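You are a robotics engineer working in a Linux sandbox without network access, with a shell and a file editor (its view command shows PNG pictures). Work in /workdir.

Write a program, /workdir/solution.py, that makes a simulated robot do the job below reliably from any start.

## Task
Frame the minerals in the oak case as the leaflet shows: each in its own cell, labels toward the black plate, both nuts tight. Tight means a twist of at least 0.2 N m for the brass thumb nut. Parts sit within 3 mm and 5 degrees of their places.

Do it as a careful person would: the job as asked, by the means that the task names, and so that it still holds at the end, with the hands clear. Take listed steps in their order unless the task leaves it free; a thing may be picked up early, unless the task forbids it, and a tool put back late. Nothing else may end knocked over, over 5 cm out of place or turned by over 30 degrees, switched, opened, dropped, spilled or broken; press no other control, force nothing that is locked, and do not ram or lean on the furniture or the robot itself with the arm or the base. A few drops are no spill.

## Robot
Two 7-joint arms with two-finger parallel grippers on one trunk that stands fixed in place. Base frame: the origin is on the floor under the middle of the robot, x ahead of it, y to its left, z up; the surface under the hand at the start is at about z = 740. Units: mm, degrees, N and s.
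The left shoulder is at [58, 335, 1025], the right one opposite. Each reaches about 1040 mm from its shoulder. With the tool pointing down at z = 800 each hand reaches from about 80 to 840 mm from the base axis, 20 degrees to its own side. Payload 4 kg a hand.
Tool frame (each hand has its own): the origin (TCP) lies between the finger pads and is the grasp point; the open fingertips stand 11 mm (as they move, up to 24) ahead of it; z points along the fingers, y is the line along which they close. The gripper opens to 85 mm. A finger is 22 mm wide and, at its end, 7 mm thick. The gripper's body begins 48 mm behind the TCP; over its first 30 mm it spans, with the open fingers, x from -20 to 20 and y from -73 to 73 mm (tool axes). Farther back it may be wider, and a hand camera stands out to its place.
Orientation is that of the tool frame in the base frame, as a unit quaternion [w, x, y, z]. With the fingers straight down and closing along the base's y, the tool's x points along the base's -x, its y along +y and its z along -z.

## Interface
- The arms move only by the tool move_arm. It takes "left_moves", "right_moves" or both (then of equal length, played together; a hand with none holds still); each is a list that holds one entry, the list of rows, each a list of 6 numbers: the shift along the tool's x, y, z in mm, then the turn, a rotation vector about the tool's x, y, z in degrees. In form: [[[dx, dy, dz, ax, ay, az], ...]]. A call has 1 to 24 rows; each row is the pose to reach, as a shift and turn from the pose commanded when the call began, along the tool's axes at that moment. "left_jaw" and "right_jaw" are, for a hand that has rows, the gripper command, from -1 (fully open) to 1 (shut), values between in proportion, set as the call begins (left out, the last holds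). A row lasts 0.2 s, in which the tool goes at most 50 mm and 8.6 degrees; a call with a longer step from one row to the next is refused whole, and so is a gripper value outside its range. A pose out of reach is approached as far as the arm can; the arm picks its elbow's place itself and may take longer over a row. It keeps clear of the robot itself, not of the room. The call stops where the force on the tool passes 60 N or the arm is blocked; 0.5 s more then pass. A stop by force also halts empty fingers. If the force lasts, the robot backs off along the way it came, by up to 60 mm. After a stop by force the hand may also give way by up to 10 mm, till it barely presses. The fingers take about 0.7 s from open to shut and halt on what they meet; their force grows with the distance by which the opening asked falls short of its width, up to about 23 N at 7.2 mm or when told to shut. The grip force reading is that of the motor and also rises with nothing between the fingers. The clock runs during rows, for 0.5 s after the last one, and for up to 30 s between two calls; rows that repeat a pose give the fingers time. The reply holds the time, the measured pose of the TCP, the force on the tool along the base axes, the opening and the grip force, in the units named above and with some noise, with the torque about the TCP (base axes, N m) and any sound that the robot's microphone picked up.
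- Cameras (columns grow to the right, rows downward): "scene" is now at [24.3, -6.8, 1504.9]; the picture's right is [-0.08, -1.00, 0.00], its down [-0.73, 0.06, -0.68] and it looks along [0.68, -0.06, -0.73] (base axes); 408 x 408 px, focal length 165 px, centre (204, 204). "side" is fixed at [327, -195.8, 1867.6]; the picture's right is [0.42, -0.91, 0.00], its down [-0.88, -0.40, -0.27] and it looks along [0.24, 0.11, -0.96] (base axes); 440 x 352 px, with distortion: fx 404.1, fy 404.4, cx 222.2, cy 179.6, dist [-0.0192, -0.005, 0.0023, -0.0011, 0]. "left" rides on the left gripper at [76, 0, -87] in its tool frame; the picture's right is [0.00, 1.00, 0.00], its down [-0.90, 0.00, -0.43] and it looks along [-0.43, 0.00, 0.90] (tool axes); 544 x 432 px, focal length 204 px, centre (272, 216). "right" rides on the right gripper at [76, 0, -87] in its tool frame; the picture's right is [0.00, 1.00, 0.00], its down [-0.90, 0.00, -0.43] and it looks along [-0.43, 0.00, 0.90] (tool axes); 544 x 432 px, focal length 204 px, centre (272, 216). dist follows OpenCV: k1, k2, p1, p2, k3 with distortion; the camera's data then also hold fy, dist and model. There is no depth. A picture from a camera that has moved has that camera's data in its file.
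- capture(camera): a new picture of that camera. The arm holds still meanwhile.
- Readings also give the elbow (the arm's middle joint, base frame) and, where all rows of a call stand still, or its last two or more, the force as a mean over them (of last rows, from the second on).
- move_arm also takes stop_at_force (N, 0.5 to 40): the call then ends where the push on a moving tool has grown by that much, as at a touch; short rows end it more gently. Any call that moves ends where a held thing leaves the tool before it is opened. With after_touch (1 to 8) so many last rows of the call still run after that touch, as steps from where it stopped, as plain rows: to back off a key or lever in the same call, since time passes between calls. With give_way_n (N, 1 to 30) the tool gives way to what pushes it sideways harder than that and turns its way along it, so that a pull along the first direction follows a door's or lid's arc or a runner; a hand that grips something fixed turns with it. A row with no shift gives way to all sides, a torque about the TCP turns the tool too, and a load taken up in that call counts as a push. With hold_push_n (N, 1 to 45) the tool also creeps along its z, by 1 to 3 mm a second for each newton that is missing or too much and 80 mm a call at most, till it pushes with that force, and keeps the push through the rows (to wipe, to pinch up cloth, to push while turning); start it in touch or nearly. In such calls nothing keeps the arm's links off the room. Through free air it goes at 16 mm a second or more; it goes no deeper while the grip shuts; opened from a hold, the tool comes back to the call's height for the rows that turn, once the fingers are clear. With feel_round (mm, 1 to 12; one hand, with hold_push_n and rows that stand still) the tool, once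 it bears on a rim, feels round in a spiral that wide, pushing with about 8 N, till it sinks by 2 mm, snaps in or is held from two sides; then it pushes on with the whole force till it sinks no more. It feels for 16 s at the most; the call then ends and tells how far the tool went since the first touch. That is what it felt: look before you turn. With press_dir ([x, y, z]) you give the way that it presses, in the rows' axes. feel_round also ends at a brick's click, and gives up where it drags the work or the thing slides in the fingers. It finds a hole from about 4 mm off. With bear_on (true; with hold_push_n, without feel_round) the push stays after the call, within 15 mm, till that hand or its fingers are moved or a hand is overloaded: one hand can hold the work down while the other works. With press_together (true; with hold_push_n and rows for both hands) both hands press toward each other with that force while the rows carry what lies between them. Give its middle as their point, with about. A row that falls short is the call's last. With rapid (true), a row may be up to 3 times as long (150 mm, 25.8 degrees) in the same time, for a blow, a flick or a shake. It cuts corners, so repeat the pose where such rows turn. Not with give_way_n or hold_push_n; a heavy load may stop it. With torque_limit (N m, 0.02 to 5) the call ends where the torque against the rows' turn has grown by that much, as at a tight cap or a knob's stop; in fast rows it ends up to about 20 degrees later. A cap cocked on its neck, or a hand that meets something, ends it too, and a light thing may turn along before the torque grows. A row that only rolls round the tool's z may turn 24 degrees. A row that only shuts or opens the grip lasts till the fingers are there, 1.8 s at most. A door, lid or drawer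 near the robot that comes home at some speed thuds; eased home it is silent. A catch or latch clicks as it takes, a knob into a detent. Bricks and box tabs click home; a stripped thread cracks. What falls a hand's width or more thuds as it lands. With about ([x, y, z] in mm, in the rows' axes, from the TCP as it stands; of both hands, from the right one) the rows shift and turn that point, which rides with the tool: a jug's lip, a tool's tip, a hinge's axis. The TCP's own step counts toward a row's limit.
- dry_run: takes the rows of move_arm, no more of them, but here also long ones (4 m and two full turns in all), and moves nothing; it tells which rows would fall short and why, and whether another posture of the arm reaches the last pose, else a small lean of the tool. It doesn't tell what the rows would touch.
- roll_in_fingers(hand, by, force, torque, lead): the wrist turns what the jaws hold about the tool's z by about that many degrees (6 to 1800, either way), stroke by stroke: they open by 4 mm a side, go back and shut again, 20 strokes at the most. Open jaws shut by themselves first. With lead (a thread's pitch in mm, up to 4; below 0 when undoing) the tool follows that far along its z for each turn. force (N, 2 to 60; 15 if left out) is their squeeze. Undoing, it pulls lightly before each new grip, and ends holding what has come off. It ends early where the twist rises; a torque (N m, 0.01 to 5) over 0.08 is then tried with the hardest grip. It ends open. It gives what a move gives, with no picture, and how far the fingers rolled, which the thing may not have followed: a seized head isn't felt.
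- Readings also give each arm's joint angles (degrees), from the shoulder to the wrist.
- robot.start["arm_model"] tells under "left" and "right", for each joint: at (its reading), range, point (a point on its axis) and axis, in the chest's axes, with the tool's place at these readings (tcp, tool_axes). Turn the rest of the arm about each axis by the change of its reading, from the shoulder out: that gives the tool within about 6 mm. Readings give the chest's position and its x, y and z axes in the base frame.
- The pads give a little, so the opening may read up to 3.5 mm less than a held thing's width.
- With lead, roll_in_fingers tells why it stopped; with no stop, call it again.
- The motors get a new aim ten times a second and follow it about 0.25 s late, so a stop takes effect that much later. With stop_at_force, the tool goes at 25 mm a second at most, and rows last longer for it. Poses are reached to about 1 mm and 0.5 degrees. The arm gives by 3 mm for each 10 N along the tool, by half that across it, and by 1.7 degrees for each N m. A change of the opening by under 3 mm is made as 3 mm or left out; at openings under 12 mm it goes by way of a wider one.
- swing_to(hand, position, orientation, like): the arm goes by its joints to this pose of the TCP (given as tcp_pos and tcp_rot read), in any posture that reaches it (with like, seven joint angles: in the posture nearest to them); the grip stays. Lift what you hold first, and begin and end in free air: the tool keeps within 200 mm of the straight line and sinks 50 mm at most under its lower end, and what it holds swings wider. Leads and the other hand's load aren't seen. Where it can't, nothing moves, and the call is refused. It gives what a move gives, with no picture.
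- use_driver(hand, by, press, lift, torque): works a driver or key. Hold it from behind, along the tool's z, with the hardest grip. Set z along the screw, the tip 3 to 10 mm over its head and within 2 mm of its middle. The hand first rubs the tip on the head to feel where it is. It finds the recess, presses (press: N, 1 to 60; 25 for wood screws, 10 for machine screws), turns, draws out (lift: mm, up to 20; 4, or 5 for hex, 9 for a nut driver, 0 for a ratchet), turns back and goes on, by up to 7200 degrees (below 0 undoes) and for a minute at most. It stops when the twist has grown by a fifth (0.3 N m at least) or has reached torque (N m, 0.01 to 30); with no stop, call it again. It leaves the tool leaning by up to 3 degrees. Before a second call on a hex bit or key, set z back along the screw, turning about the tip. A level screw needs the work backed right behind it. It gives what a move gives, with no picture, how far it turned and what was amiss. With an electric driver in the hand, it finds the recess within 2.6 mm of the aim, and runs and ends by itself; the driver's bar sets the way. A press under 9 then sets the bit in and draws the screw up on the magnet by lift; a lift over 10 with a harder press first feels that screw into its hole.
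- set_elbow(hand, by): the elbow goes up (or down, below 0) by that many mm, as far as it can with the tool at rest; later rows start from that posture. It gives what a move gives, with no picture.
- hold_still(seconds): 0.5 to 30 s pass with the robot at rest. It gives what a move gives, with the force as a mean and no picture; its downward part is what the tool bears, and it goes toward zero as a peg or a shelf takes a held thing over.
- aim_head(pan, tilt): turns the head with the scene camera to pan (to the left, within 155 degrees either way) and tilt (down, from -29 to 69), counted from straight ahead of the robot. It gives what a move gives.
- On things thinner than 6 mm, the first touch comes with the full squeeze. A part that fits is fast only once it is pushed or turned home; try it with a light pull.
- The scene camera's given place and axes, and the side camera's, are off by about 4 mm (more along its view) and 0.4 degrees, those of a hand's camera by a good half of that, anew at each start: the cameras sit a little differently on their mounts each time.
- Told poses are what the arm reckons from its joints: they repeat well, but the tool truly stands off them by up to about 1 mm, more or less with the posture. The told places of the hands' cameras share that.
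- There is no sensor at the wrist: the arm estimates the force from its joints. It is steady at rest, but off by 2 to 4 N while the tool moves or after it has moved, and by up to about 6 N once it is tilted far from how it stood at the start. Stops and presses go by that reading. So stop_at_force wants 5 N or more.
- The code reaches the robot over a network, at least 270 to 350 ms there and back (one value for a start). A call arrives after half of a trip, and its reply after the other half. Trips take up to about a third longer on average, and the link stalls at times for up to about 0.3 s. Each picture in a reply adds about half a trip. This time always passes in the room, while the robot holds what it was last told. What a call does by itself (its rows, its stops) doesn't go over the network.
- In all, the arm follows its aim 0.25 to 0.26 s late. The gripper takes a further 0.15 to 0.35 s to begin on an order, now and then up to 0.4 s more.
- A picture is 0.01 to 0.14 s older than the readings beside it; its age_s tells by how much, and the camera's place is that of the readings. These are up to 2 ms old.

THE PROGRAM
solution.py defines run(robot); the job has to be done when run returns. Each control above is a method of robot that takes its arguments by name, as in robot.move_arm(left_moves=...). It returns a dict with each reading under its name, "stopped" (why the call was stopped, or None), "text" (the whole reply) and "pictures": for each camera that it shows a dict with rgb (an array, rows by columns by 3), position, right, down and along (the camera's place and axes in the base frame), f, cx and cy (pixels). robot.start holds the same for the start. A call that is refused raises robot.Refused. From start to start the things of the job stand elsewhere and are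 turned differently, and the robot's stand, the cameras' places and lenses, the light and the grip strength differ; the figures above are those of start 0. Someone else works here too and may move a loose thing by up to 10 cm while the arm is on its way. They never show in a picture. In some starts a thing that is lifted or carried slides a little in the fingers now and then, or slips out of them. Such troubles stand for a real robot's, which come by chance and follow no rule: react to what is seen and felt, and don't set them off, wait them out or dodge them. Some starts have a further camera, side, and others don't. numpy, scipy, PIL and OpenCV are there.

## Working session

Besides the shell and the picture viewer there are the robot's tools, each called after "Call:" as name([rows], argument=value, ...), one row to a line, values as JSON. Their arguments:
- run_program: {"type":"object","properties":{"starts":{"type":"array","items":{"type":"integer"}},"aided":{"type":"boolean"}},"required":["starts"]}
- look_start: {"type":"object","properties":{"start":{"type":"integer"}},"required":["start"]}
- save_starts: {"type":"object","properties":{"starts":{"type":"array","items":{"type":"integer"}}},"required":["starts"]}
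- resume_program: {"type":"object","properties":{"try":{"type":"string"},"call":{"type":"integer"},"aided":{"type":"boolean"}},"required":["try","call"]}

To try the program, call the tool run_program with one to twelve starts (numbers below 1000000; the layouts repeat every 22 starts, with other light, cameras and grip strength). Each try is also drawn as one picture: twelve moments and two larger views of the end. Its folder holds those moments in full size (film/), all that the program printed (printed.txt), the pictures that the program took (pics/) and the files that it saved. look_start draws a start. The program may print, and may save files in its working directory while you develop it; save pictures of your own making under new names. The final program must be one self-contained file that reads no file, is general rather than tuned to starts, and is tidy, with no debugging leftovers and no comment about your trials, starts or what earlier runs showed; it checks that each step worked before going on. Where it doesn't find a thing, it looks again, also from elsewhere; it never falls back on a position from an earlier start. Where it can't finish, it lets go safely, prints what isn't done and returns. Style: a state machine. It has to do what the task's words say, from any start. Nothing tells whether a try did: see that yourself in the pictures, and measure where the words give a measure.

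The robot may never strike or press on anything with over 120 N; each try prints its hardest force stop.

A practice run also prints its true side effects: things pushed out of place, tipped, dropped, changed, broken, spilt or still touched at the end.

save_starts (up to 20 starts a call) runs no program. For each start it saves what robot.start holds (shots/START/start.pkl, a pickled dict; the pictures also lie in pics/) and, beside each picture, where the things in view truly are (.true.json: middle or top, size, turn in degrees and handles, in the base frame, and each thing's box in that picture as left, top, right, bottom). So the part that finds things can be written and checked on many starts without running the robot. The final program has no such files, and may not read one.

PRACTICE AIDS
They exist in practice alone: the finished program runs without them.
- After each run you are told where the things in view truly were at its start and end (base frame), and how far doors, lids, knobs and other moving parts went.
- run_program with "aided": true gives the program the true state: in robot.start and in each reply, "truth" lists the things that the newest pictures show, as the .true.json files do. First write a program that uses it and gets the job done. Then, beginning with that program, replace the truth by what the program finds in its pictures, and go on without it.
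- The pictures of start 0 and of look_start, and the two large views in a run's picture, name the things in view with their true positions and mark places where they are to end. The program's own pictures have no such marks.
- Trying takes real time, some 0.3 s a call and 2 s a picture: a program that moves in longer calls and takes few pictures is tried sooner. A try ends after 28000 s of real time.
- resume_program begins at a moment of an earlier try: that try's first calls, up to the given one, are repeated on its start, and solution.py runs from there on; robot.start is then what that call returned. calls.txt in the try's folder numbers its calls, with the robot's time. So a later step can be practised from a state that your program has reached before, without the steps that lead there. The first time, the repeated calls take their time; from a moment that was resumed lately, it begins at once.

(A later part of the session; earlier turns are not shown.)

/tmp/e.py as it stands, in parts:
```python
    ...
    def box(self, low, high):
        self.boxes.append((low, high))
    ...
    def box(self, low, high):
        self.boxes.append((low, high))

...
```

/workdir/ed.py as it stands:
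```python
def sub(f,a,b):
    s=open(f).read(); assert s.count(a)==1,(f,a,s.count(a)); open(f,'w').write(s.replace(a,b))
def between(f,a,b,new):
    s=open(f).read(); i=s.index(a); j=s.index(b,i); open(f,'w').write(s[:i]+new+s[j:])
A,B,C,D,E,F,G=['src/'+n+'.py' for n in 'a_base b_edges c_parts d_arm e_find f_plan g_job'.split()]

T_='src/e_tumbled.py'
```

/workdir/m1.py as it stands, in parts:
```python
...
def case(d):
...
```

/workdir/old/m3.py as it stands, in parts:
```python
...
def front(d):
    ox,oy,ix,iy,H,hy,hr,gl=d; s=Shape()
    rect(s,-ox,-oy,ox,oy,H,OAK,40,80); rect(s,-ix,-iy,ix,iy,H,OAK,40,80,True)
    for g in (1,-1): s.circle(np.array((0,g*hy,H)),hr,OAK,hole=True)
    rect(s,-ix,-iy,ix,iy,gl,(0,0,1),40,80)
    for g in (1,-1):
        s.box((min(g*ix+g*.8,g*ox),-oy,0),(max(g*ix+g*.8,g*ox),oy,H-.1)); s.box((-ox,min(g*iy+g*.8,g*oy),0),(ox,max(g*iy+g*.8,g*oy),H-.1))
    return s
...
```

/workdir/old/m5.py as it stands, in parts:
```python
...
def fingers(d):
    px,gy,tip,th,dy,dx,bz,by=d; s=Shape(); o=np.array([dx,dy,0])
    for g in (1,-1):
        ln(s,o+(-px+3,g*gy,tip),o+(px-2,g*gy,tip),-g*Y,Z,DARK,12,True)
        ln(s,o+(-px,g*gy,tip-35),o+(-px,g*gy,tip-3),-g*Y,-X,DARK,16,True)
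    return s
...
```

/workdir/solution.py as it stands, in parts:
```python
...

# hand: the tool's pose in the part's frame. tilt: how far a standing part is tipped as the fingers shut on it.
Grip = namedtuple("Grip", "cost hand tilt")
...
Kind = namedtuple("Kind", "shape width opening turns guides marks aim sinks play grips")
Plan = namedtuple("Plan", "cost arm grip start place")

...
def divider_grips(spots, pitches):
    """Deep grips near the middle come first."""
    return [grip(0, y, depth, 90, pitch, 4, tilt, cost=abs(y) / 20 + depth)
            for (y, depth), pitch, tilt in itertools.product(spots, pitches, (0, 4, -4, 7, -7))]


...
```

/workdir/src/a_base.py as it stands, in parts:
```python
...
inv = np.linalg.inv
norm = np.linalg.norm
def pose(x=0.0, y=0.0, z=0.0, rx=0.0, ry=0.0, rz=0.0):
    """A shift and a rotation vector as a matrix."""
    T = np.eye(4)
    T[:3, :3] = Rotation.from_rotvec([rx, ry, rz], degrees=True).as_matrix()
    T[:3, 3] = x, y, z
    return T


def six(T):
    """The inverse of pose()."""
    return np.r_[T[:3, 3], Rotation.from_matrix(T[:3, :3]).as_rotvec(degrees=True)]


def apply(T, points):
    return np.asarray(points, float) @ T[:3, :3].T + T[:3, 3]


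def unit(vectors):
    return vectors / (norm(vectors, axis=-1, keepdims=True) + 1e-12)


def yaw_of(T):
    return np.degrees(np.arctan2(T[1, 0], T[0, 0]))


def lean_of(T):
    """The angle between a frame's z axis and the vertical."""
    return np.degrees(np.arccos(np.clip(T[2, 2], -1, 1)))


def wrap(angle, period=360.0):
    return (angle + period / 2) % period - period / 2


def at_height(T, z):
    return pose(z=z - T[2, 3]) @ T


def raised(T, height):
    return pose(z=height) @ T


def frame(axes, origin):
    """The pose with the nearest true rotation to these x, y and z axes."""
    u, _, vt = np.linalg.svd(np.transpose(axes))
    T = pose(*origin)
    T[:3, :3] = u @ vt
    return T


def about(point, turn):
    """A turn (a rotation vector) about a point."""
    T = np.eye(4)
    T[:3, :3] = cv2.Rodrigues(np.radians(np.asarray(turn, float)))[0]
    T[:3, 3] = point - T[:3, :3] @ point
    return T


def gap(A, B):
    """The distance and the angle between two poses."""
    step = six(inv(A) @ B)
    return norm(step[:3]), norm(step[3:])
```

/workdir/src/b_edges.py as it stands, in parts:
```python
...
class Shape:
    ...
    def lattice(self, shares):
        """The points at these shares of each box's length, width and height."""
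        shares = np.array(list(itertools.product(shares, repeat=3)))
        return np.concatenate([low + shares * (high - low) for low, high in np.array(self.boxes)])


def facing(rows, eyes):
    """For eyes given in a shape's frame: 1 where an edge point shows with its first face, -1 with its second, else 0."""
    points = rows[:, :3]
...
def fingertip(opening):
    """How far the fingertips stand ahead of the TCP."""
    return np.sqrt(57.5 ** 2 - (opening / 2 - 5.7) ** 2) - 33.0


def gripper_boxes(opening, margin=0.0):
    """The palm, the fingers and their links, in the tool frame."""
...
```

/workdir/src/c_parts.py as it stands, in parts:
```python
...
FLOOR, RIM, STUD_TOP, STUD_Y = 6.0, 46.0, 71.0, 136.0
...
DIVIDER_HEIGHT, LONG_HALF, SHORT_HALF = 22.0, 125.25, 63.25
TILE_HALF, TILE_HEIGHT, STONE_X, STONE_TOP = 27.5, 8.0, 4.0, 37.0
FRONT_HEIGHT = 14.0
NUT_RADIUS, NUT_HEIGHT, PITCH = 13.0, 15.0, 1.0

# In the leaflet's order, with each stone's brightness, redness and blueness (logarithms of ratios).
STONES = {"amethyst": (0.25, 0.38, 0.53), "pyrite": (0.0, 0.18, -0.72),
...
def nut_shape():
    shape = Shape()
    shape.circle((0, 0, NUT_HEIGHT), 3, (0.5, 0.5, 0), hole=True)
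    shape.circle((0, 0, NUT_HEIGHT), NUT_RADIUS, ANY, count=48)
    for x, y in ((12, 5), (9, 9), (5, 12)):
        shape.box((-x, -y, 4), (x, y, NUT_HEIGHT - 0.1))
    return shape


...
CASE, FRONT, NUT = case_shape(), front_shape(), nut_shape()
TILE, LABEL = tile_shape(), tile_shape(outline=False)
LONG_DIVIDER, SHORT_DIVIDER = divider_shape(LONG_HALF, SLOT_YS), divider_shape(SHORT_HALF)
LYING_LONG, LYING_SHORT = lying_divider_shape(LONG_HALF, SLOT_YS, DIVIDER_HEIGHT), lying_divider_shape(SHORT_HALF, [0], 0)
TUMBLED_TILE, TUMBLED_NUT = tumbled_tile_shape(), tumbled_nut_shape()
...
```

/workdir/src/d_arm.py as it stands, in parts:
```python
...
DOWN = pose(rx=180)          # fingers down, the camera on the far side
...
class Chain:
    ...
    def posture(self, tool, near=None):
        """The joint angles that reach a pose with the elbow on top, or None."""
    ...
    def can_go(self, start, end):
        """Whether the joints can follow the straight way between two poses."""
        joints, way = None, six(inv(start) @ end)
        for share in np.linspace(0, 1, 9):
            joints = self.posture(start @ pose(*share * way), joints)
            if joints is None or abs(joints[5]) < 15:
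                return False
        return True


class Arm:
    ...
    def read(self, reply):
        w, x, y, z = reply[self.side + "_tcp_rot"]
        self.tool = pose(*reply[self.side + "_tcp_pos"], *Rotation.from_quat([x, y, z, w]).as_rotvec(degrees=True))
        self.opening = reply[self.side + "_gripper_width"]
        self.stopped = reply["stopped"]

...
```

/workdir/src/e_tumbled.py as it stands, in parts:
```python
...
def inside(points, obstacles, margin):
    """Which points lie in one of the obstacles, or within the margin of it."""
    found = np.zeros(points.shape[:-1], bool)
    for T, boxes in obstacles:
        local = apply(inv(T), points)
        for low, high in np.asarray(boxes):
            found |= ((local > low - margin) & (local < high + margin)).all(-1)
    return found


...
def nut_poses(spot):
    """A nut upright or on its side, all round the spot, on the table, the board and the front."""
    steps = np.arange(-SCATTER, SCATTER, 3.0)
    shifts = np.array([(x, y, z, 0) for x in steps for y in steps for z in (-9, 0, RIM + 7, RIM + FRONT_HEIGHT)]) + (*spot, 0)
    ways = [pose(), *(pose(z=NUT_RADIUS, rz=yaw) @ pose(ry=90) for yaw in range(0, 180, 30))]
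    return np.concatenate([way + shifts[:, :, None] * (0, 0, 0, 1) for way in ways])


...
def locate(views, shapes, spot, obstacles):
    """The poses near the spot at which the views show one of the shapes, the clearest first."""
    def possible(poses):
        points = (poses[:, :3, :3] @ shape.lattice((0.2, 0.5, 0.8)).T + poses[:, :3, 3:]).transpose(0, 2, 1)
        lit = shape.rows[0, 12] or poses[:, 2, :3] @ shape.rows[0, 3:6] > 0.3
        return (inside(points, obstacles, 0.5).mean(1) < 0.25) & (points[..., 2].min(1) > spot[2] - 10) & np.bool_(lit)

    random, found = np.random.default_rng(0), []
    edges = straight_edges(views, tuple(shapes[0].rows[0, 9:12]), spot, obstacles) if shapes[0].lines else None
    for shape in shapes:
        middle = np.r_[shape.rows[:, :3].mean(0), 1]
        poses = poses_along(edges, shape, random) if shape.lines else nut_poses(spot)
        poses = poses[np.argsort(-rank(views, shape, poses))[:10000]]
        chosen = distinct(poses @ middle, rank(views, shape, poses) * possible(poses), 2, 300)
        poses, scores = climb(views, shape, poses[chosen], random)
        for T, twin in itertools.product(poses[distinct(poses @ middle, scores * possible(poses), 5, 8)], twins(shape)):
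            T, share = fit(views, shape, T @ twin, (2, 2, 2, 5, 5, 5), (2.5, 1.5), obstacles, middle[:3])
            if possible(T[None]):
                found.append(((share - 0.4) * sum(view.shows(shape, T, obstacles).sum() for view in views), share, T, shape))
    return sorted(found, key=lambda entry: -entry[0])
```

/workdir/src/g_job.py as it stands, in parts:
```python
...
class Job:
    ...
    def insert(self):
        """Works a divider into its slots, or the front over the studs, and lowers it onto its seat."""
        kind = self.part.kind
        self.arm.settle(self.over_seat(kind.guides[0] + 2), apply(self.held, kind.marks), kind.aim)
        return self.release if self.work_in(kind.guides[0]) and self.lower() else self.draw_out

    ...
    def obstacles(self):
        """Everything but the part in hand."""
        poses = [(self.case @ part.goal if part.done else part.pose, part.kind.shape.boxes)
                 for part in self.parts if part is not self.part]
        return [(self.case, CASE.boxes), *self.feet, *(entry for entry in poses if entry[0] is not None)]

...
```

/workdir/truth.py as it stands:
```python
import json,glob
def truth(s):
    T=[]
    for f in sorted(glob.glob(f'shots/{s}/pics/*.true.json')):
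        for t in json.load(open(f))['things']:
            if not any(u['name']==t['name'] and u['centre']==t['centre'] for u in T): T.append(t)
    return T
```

```bash
cd /workdir; cat > src/f_plan.py <<'E'
# ----------------------------------------------------------------------------
# Grips
# ----------------------------------------------------------------------------

# hand: the tool's pose in the part's frame. tilt: how far the part is tipped as the fingers shut on it.
# width: between the pads. opening: on the way to the part.
Grip = namedtuple("Grip", "cost hand tilt width opening")
# turns: those that leave the part the same. guides: the heights above its place at which it meets something narrow.
# marks: the points that meet it, and aim: how near their places they must be. sinks: how far past a guide
# it has to get. play: how far it may shift and turn in the fingers. grips: those that put it into the case.
# tumbled: its shapes when it has fallen, and rescues: what makes the grips for that.
Kind = namedtuple("Kind", "shape turns guides marks aim sinks play grips tumbled rescues")

FROM_SIDE = pose(ry=90) @ pose(rz=90)        # the hand comes from +x and shuts along z


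def grip(at, pitch, width, opening, cost=0.0, tilt=0.0, pivot=0.0):
    """The fingers come down the z axis of the frame at, as far as its origin, and shut along its y.

    They lean away from the camera by pitch, and sideways by tilt about a point at the height pivot.
    """
    hand = at @ pose(z=11 * np.sin(np.radians(abs(pitch))), ry=-pitch) @ DOWN @ pose(z=-fingertip(width))
    return Grip(cost + abs(pitch) / 10, hand, about(apply(at, pivot * Z), tilt * at[:3, 0]), width, opening)


def divider_grips(spots, pitches):
    """Deep grips near the middle come first."""
    return [grip(pose(0, y, depth, rz=90), pitch, 4, 18, abs(y) / 20 + depth + abs(tilt) / 2, tilt, 8 - depth)
            for (y, depth), pitch, tilt in itertools.product(spots, pitches, (0, 4, -4, 7, -7))]


def divider_rescues(half):
    """By its faces while it stands, and by its long edges while it lies."""
    spots = [y for y in (0, 20, -20, 35, -35, 50, -50, 75, -75) if abs(y) < half]
    for y, pitch, tilt, depth, opening in itertools.product(spots, range(-45, 46, 15), range(-16, 17, 8), (5, 11), (32, 16)):
        cost = abs(y) / 15 + abs(tilt) / 3 + depth / 3 - opening / 8
        yield grip(pose(0, y, depth, rz=90), pitch, 4, opening, cost, tilt, 5)
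    for y, turn, pitch, tilt, past, opening in itertools.product(spots, (0, 180), range(-36, 37, 12), range(-40, 41, 8), (4, 0), (34, 28)):
        depth = 2 + past + 9 * np.sin(np.radians(abs(tilt)))
        cost = 12 + abs(abs(y) - 30) / 15 + abs(tilt) / 6 - past / 2 - opening / 3
        yield grip(pose(-depth, y, DIVIDER_HEIGHT / 2) @ FROM_SIDE @ pose(rz=turn), pitch, DIVIDER_HEIGHT, opening, cost, tilt, depth)


def specimen_rescues():
    """By its stone, by two edges of its tile, or by the tile's faces."""
    for turn in range(0, 360, 90):
        width = 23 if turn % 180 == 0 else 27
        for pitch, room in itertools.product(range(-60, 61, 15), (16, 9)):
            at = pose(STONE_X, 0, TILE_HEIGHT + 2.5, rz=turn) @ pose(pitch / 12)
            yield grip(at, pitch, width, width + room, width / 3 - room / 2)
        for angle, opening in itertools.product(range(-180, 180, 15), (70, 63)):
            yield grip(pose(z=TILE_HEIGHT / 2, rz=turn) @ pose(ry=angle) @ pose(z=-4), 0, 2 * TILE_HALF, opening, 22 - opening / 4)
        for flip, pitch, tilt in itertools.product((0, 180), (0, 20, -20), range(-30, 31, 15)):
            at = pose(rz=turn) @ pose(TILE_HALF - (10 if turn else 7), 0, TILE_HEIGHT / 2) @ FROM_SIDE @ pose(rz=flip)
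            yield grip(at, pitch, TILE_HEIGHT, 24, abs(tilt) / 6 + abs(pitch) / 10, tilt, 5)


def front_rescues():
    for y, turn, pitch in itertools.product((0, 30, -30), (90, 270), range(-30, 41, 10)):
        yield grip(pose(67, y, 5, rz=turn), pitch, 14, 30, abs(y) / 10)


def nut_rescues():
    for turn, angle, opening in itertools.product(range(0, 45, 15), range(-180, 180, 15), (42, 33)):
        yield grip(pose(z=9.5, rz=turn) @ pose(ry=angle) @ pose(z=-5), 0, 2 * NUT_RADIUS, opening, 10 - opening / 4)


LONG = Kind(LONG_DIVIDER, (0, 180), (RIM - FLOOR,),
            [(0, -LONG_HALF, 0), (0, LONG_HALF, 0)], 0.5, 2.3, (0.7, 0.5, 0.5, 5, 0.3, 0.5),
            divider_grips(((0, 3.5), (-12, 3.5), (12, 3.5), (0, 8)), range(15, 46, 5)),
            (LONG_DIVIDER, LYING_LONG), functools.partial(divider_rescues, LONG_HALF))
SHORT = Kind(SHORT_DIVIDER, (0, 180), (RIM - FLOOR,),
             [(0, -SHORT_HALF, 0), (0, SHORT_HALF, 0)], 0.4, 2.3, (0.7, 0.1, 0, 5, 0.3, 0.5),
             divider_grips(((-17, 3.5), (-18, 8), (-26, 9.6)), range(25, 51, 5)),
             (SHORT_DIVIDER, LYING_SHORT), functools.partial(divider_rescues, SHORT_HALF))
SPECIMEN = Kind(TILE, (0,), (RIM - FLOOR, DIVIDER_HEIGHT),
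                [(-TILE_HALF, -TILE_HALF, 0), (TILE_HALF, TILE_HALF, 0)], 0.6, 5.0, (1.5, 1.5, 0.4, 1, 1, 5),
                [grip(pose(STONE_X, 0, TILE_HEIGHT + 2.5, rz=turn), pitch, 23, 38, turn / 90)
                 for turn in (0, 180) for pitch in range(-30, 41, 5)],
                (TUMBLED_TILE,), specimen_rescues)
GLAZED = Kind(FRONT, (0, 180), (STUD_TOP - RIM,),
              [(0, -STUD_Y, 0), (0, STUD_Y, 0)], 0.55, 2.3, (1, 1, 1, 3, 2, 0.5),
              [grip(pose(x, 0, 5, rz=90), pitch, 14, 30) for x in (-67, 67) for pitch in range(20, 41, 5)],
              (FRONT,), front_rescues)
THUMB_NUT = Kind(NUT, range(0, 360, 45), (STUD_TOP - RIM - FRONT_HEIGHT,),
                 [(0, 0, 0)], 0.3, 2.5, (1, 1, 0, 0, 0, 0),
                 [grip(pose(z=4.5), pitch, 2 * NUT_RADIUS, 44) for pitch in range(0, 41, 10)],
                 (TUMBLED_NUT,), nut_rescues)


# ----------------------------------------------------------------------------
# Choosing a hand, a grip and a place
# ----------------------------------------------------------------------------

CARRY_HEIGHT = STUD_TOP + 12          # of a carried part's underside above the board
LEAST_SLACK = 7.0
STAND_OFF = 55.0                      # how far back along its fingers a hand begins to reach for a fallen part
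MEETING = (480.0, 0.0, 160.0)         # where one hand passes a part to the other; the height is above the board


class Plan(namedtuple("Plan", "cost arm grip start place")):
    """How a part gets from its start to a place."""

    @property
    def pick(self):
        return self.start @ self.grip.tilt @ self.grip.hand

    @property
    def put(self):
        return self.place @ self.grip.hand


def easiest_first(plans):
    return sorted(plans, key=lambda plan: plan.cost)


def hand_boxes(opening):
    """The gripper, its camera and the wrist, in the tool frame."""
    return np.array([*gripper_boxes(opening), ((38, -25, -120), (95, 25, -78)), ((-45, -45, -320), (45, 45, -140))])


@functools.cache
def hand_points(opening):
    """Points all over the hand, closer together on its small parts."""
    points = []
    for low, high in hand_boxes(opening):
        step = 6 if low[2] > -130 else 13
        grid = np.stack(np.meshgrid(*(np.linspace(a, b, int((b - a) / step) + 2) for a, b in zip(low, high))), -1)
        points.append(grid[((grid == low) | (grid == high)).any(-1)])
    return np.concatenate(points)


def is_clear(tool, opening, floor, obstacles, margin=1.5):
    """Whether the hand stays above the floor and out of the obstacles."""
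    points = apply(tool, hand_points(opening))
    return points[:, 2].min() > floor + margin and not inside(points, obstacles, margin).any()


def can_back_off(arm, tool, opening, floor, obstacles):
    """Whether the arm reaches the pose, and the way from it back along the fingers is free."""
    return (all(is_clear(backed(tool, share * STAND_OFF), opening, floor, obstacles) for share in (0, 0.4, 1))
            and all(arm.chain.posture(T) is not None for T in (tool, backed(tool, STAND_OFF))))


def best_plan(arms, kind, grips, start, place, board, obstacles):
    """The easiest way to take a level part from the start to the place, or None."""
    starts, places = ([T @ pose(rz=turn) for turn in kind.turns] for T in (start, place))
    options = []
    for arm, choice in itertools.product(arms, grips):
        slack = arm.chain.slack
        for start in starts:
            pick = start @ choice.tilt @ choice.hand
            room = min(slack(pick), slack(raised(pick, 40)))
            if room < LEAST_SLACK or slack(pick) < slack(start @ choice.hand) - 1e-6:
                continue
            for place in places:
                put, high = place @ choice.hand, at_height(place, board + CARRY_HEIGHT) @ choice.hand
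                least = min(room, slack(put), slack(high))
                turning = abs(wrap(yaw_of(put) - yaw_of(pick))) / 400 + abs(yaw_of(put)) / 2000
                if least > LEAST_SLACK:
                    cost = choice.cost + max(0.0, 40 - least) / 12 - least / 1000 + turning
                    options.append(Plan(cost, arm, choice, start, place))
    for plan in easiest_first(options):
        if (is_clear(plan.pick, plan.grip.opening, board, obstacles) and is_clear(plan.put, plan.grip.width + 5, board, obstacles)
                and all(plan.arm.chain.posture(tool) is not None for tool in (plan.pick, plan.put))):
            return plan
    return None


def free_places(shape, yaws, bench, obstacles, room):
    """Level poses on the board that leave so much room all round the shape."""
    low, high = shape.corners().min(0), shape.corners().max(0)
    ground = list(itertools.product(*(np.linspace(a, b, int((b - a) / 20) + 2) for a, b in zip(low[:2], high[:2])), [4]))
    spots = np.array(list(itertools.product(*map(range, *BOARD_OUTLINE, (15, 15)), [0])))
    solids = [(T, [(np.min(boxes, (0, 1)), np.max(boxes, (0, 1)))]) for T, boxes in obstacles]
    for yaw in yaws:
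        points = spots[:, None] + apply(pose(rz=yaw), ground)
        on_board = ((points[..., :2] - room > BOARD_OUTLINE[0]) & (points[..., :2] + room < BOARD_OUTLINE[1])).all((1, 2))
        for spot in spots[on_board & ~inside(apply(bench, points), solids, room).any(1)]:
            yield bench @ pose(*spot, rz=yaw)


def set_down_pose(shape, choice):
    """How a part is held as it is let go over a floor at zero: tipped no more than keeps the hand off that floor."""
    axis, points = unit(np.cross(Z, choice.hand[:3, 2])), hand_points(choice.opening)
    for tip in range(0, 181, 5):
        T = about(np.zeros(3), tip * axis)
        tool = T @ choice.hand
        part, hand = apply(T, shape.corners())[:, 2].min(), (points @ tool[2, :3]).min() + tool[2, 3] - 2
        if lean_of(tool @ DOWN) < 71 and hand > part - 5:
            break
    return raised(T, -min(part, hand))


def holds_edgewise(choice):
    """Whether this grip holds a divider with a finger under it, so that it can't be stood on the board."""
    return choice.width == DIVIDER_HEIGHT


def rescue_picks(arms, kind, start, bench, obstacles):
    """The ways to take hold of a part that lies any way up, the easiest first; they have no place yet."""
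    starts, options = [start @ pose(rz=turn) for turn in kind.turns], []
    for choice, start, arm in itertools.product(kind.rescues(), starts, arms):
        plan = Plan(choice.cost, arm, choice, start, None)
        lean = lean_of(plan.pick @ DOWN)
        room = lean < 62 and min(arm.chain.slack(plan.pick), arm.chain.slack(backed(plan.pick, STAND_OFF)))
        if room > LEAST_SLACK:
            tip = 0 if holds_edgewise(choice) else lean_of(set_down_pose(kind.shape, choice))
            options.append(plan._replace(cost=choice.cost + lean / 10 + tip / 5 + 5 * (tip > 50) + max(0.0, 40 - room) / 12))
    board = [((*BOARD_OUTLINE[0], -30), (*BOARD_OUTLINE[1], -3))]
    return (plan for plan in easiest_first(options)
            if can_back_off(plan.arm, plan.pick, plan.grip.opening, bench[2, 3] - BOARD_THICKNESS - 3, [(bench, board), *obstacles]))


def to_free_place(plan, kind, bench, obstacles):
    """The plan with a free place on the board that is near its start and suits the arm, or None."""
    held, pick = set_down_pose(kind.shape, plan.grip), plan.pick
    for room in (25, 10):
        options = []
        for place in free_places(kind.shape, range(0, 360, 30), bench, obstacles, room):
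            put = place @ held @ plan.grip.hand
            slack = min(map(plan.arm.chain.slack, (put, raised(put, CARRY_HEIGHT), backed(put, STAND_OFF))))
            if slack > LEAST_SLACK:
                distance, angle = gap(pick, put)
                cost = distance / 100 + angle / 60 + max(0.0, 60 - min(slack, plan.arm.chain.slack(place @ DOWN))) / 15
                options.append(plan._replace(cost=cost, place=place @ held))
        for option in easiest_first(options)[:1500]:
            if can_back_off(plan.arm, option.put, plan.grip.opening + 10, bench[2, 3] - 10, obstacles):
                return option
    return None


def to_meeting(plan, board):
    """The plan with a place in the air at which the part is upright and the hand comes from its own side, or None."""
    pointing = np.degrees(np.arctan2(plan.grip.hand[1, 2], plan.grip.hand[0, 2]))
    for bearing in (70, 90, 50):
        option = plan._replace(place=raised(pose(*MEETING, rz=-plan.arm.sign * bearing - pointing), board))
        if can_back_off(plan.arm, option.put, plan.grip.opening, board, []):
            return option
    return None


E
python - <<'E'
from ed import *
sub(A,'''def raised(T, height):
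    return pose(z=height) @ T
''','''def raised(T, height):
    T = T.copy()
    T[2, 3] += height
    return T


def backed(tool, distance):
    """A tool's pose drawn back along its fingers."""
    return tool @ raised(np.eye(4), -distance)
''')
sub(A,'''    return pose(z=z - T[2, 3]) @ T
''','''    return raised(T, z - T[2, 3])
''')
sub(A,'''    return norm(step[:3]), norm(step[3:])
''','''    return norm(step[:3]), norm(step[3:])


def way_between(start, end):
    """Poses along the straight way."""
    way = six(inv(start) @ end)
    return [start @ pose(*share * way) for share in np.linspace(0, 1, 9)]
''')
sub(D,'''        joints, way = None, six(inv(start) @ end)
        for share in np.linspace(0, 1, 9):
            joints = self.posture(start @ pose(*share * way), joints)
''','''        joints = None
        for tool in way_between(start, end):
            joints = self.posture(tool, joints)
''')
sub(B,'''        return np.concatenate([low + shares * (high - low) for low, high in np.array(self.boxes)])
''','''        return np.concatenate([low + shares * (high - low) for low, high in np.array(self.boxes)])

    def corners(self):
        return self.lattice((0, 1))
''')
sub(T_,'''        local = apply(inv(T), points)
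        for low, high in np.asarray(boxes):
            found |= ((local > low - margin) & (local < high + margin)).all(-1)
''','''        local, (lows, highs) = apply(inv(T), points), np.swapaxes(boxes, 0, 1) + [[[-margin]], [[margin]]]
        near = ((local > lows.min(0)) & (local < highs.max(0))).all(-1)
        found[near] |= ((local[near, None] > lows) & (local[near, None] < highs)).all(-1).any(-1)
''')
sub(C,'''NUT_RADIUS, NUT_HEIGHT, PITCH = 13.0, 15.0, 1.0
''','''NUT_RADIUS, NUT_HEIGHT, PITCH = 13.0, 15.0, 1.0
BOARD_OUTLINE, BOARD_THICKNESS = ((-123, -529), (414, 529)), 9.0
''')
sub(C,'''        shape.box((-x, -y, 4), (x, y, NUT_HEIGHT - 0.1))
''','''        shape.box((-x, -y, 4), (x, y, NUT_HEIGHT - 0.1))
    shape.box((-4, -4, 0), (4, 4, 4))
''')
sub(T_,"for z in (-9, 0, RIM + 7, RIM + FRONT_HEIGHT)]","for z in heights]")
sub(T_,'''    """A nut upright or on its side, all round the spot, on the table, the board and the front."""
''','''    """A nut upright or on its side, all round the spot, on the table, the board, the front or a stud."""
    heights = (-BOARD_THICKNESS, 0, RIM + 7, RIM + FRONT_HEIGHT, STUD_TOP - 2)
''')
sub(T_,'''    for shape in shapes:
        middle''','''    if edges is not None and not len(edges):
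        return found
    for shape in shapes:
        middle''')
E
python - <<'E'
import sys; sys.path.insert(0,'/workdir')
from truth import truth
import numpy as np
exec(open('/workdir/src/a_base.py').read())
for s in (0,3,7,12,19):
    T=truth(s); c=[t for t in T if t['name'].startswith('oak spec')][0]; C=pose(*c['centre'][:2],749,rz=c['yaw']+90)
    print(s,np.round(C[:2,3]),round(yaw_of(C)),[(t['name'][:12],apply(inv(C),t['centre']).round().tolist(),t['size'],round(wrap(t['yaw']-c['yaw']))) for t in T if 'board' in t['name'] or 'leaf' in t['name'] or 'table' in t['name'] or 'bench' in t['name']])
E
```

```text
0 [ 563. -104.] 1 []
3 [560. -52.] 4 []
7 [556. -62.] 4 []
12 [568. -82.] -4 []
19 [ 579. -140.] 0 []
```

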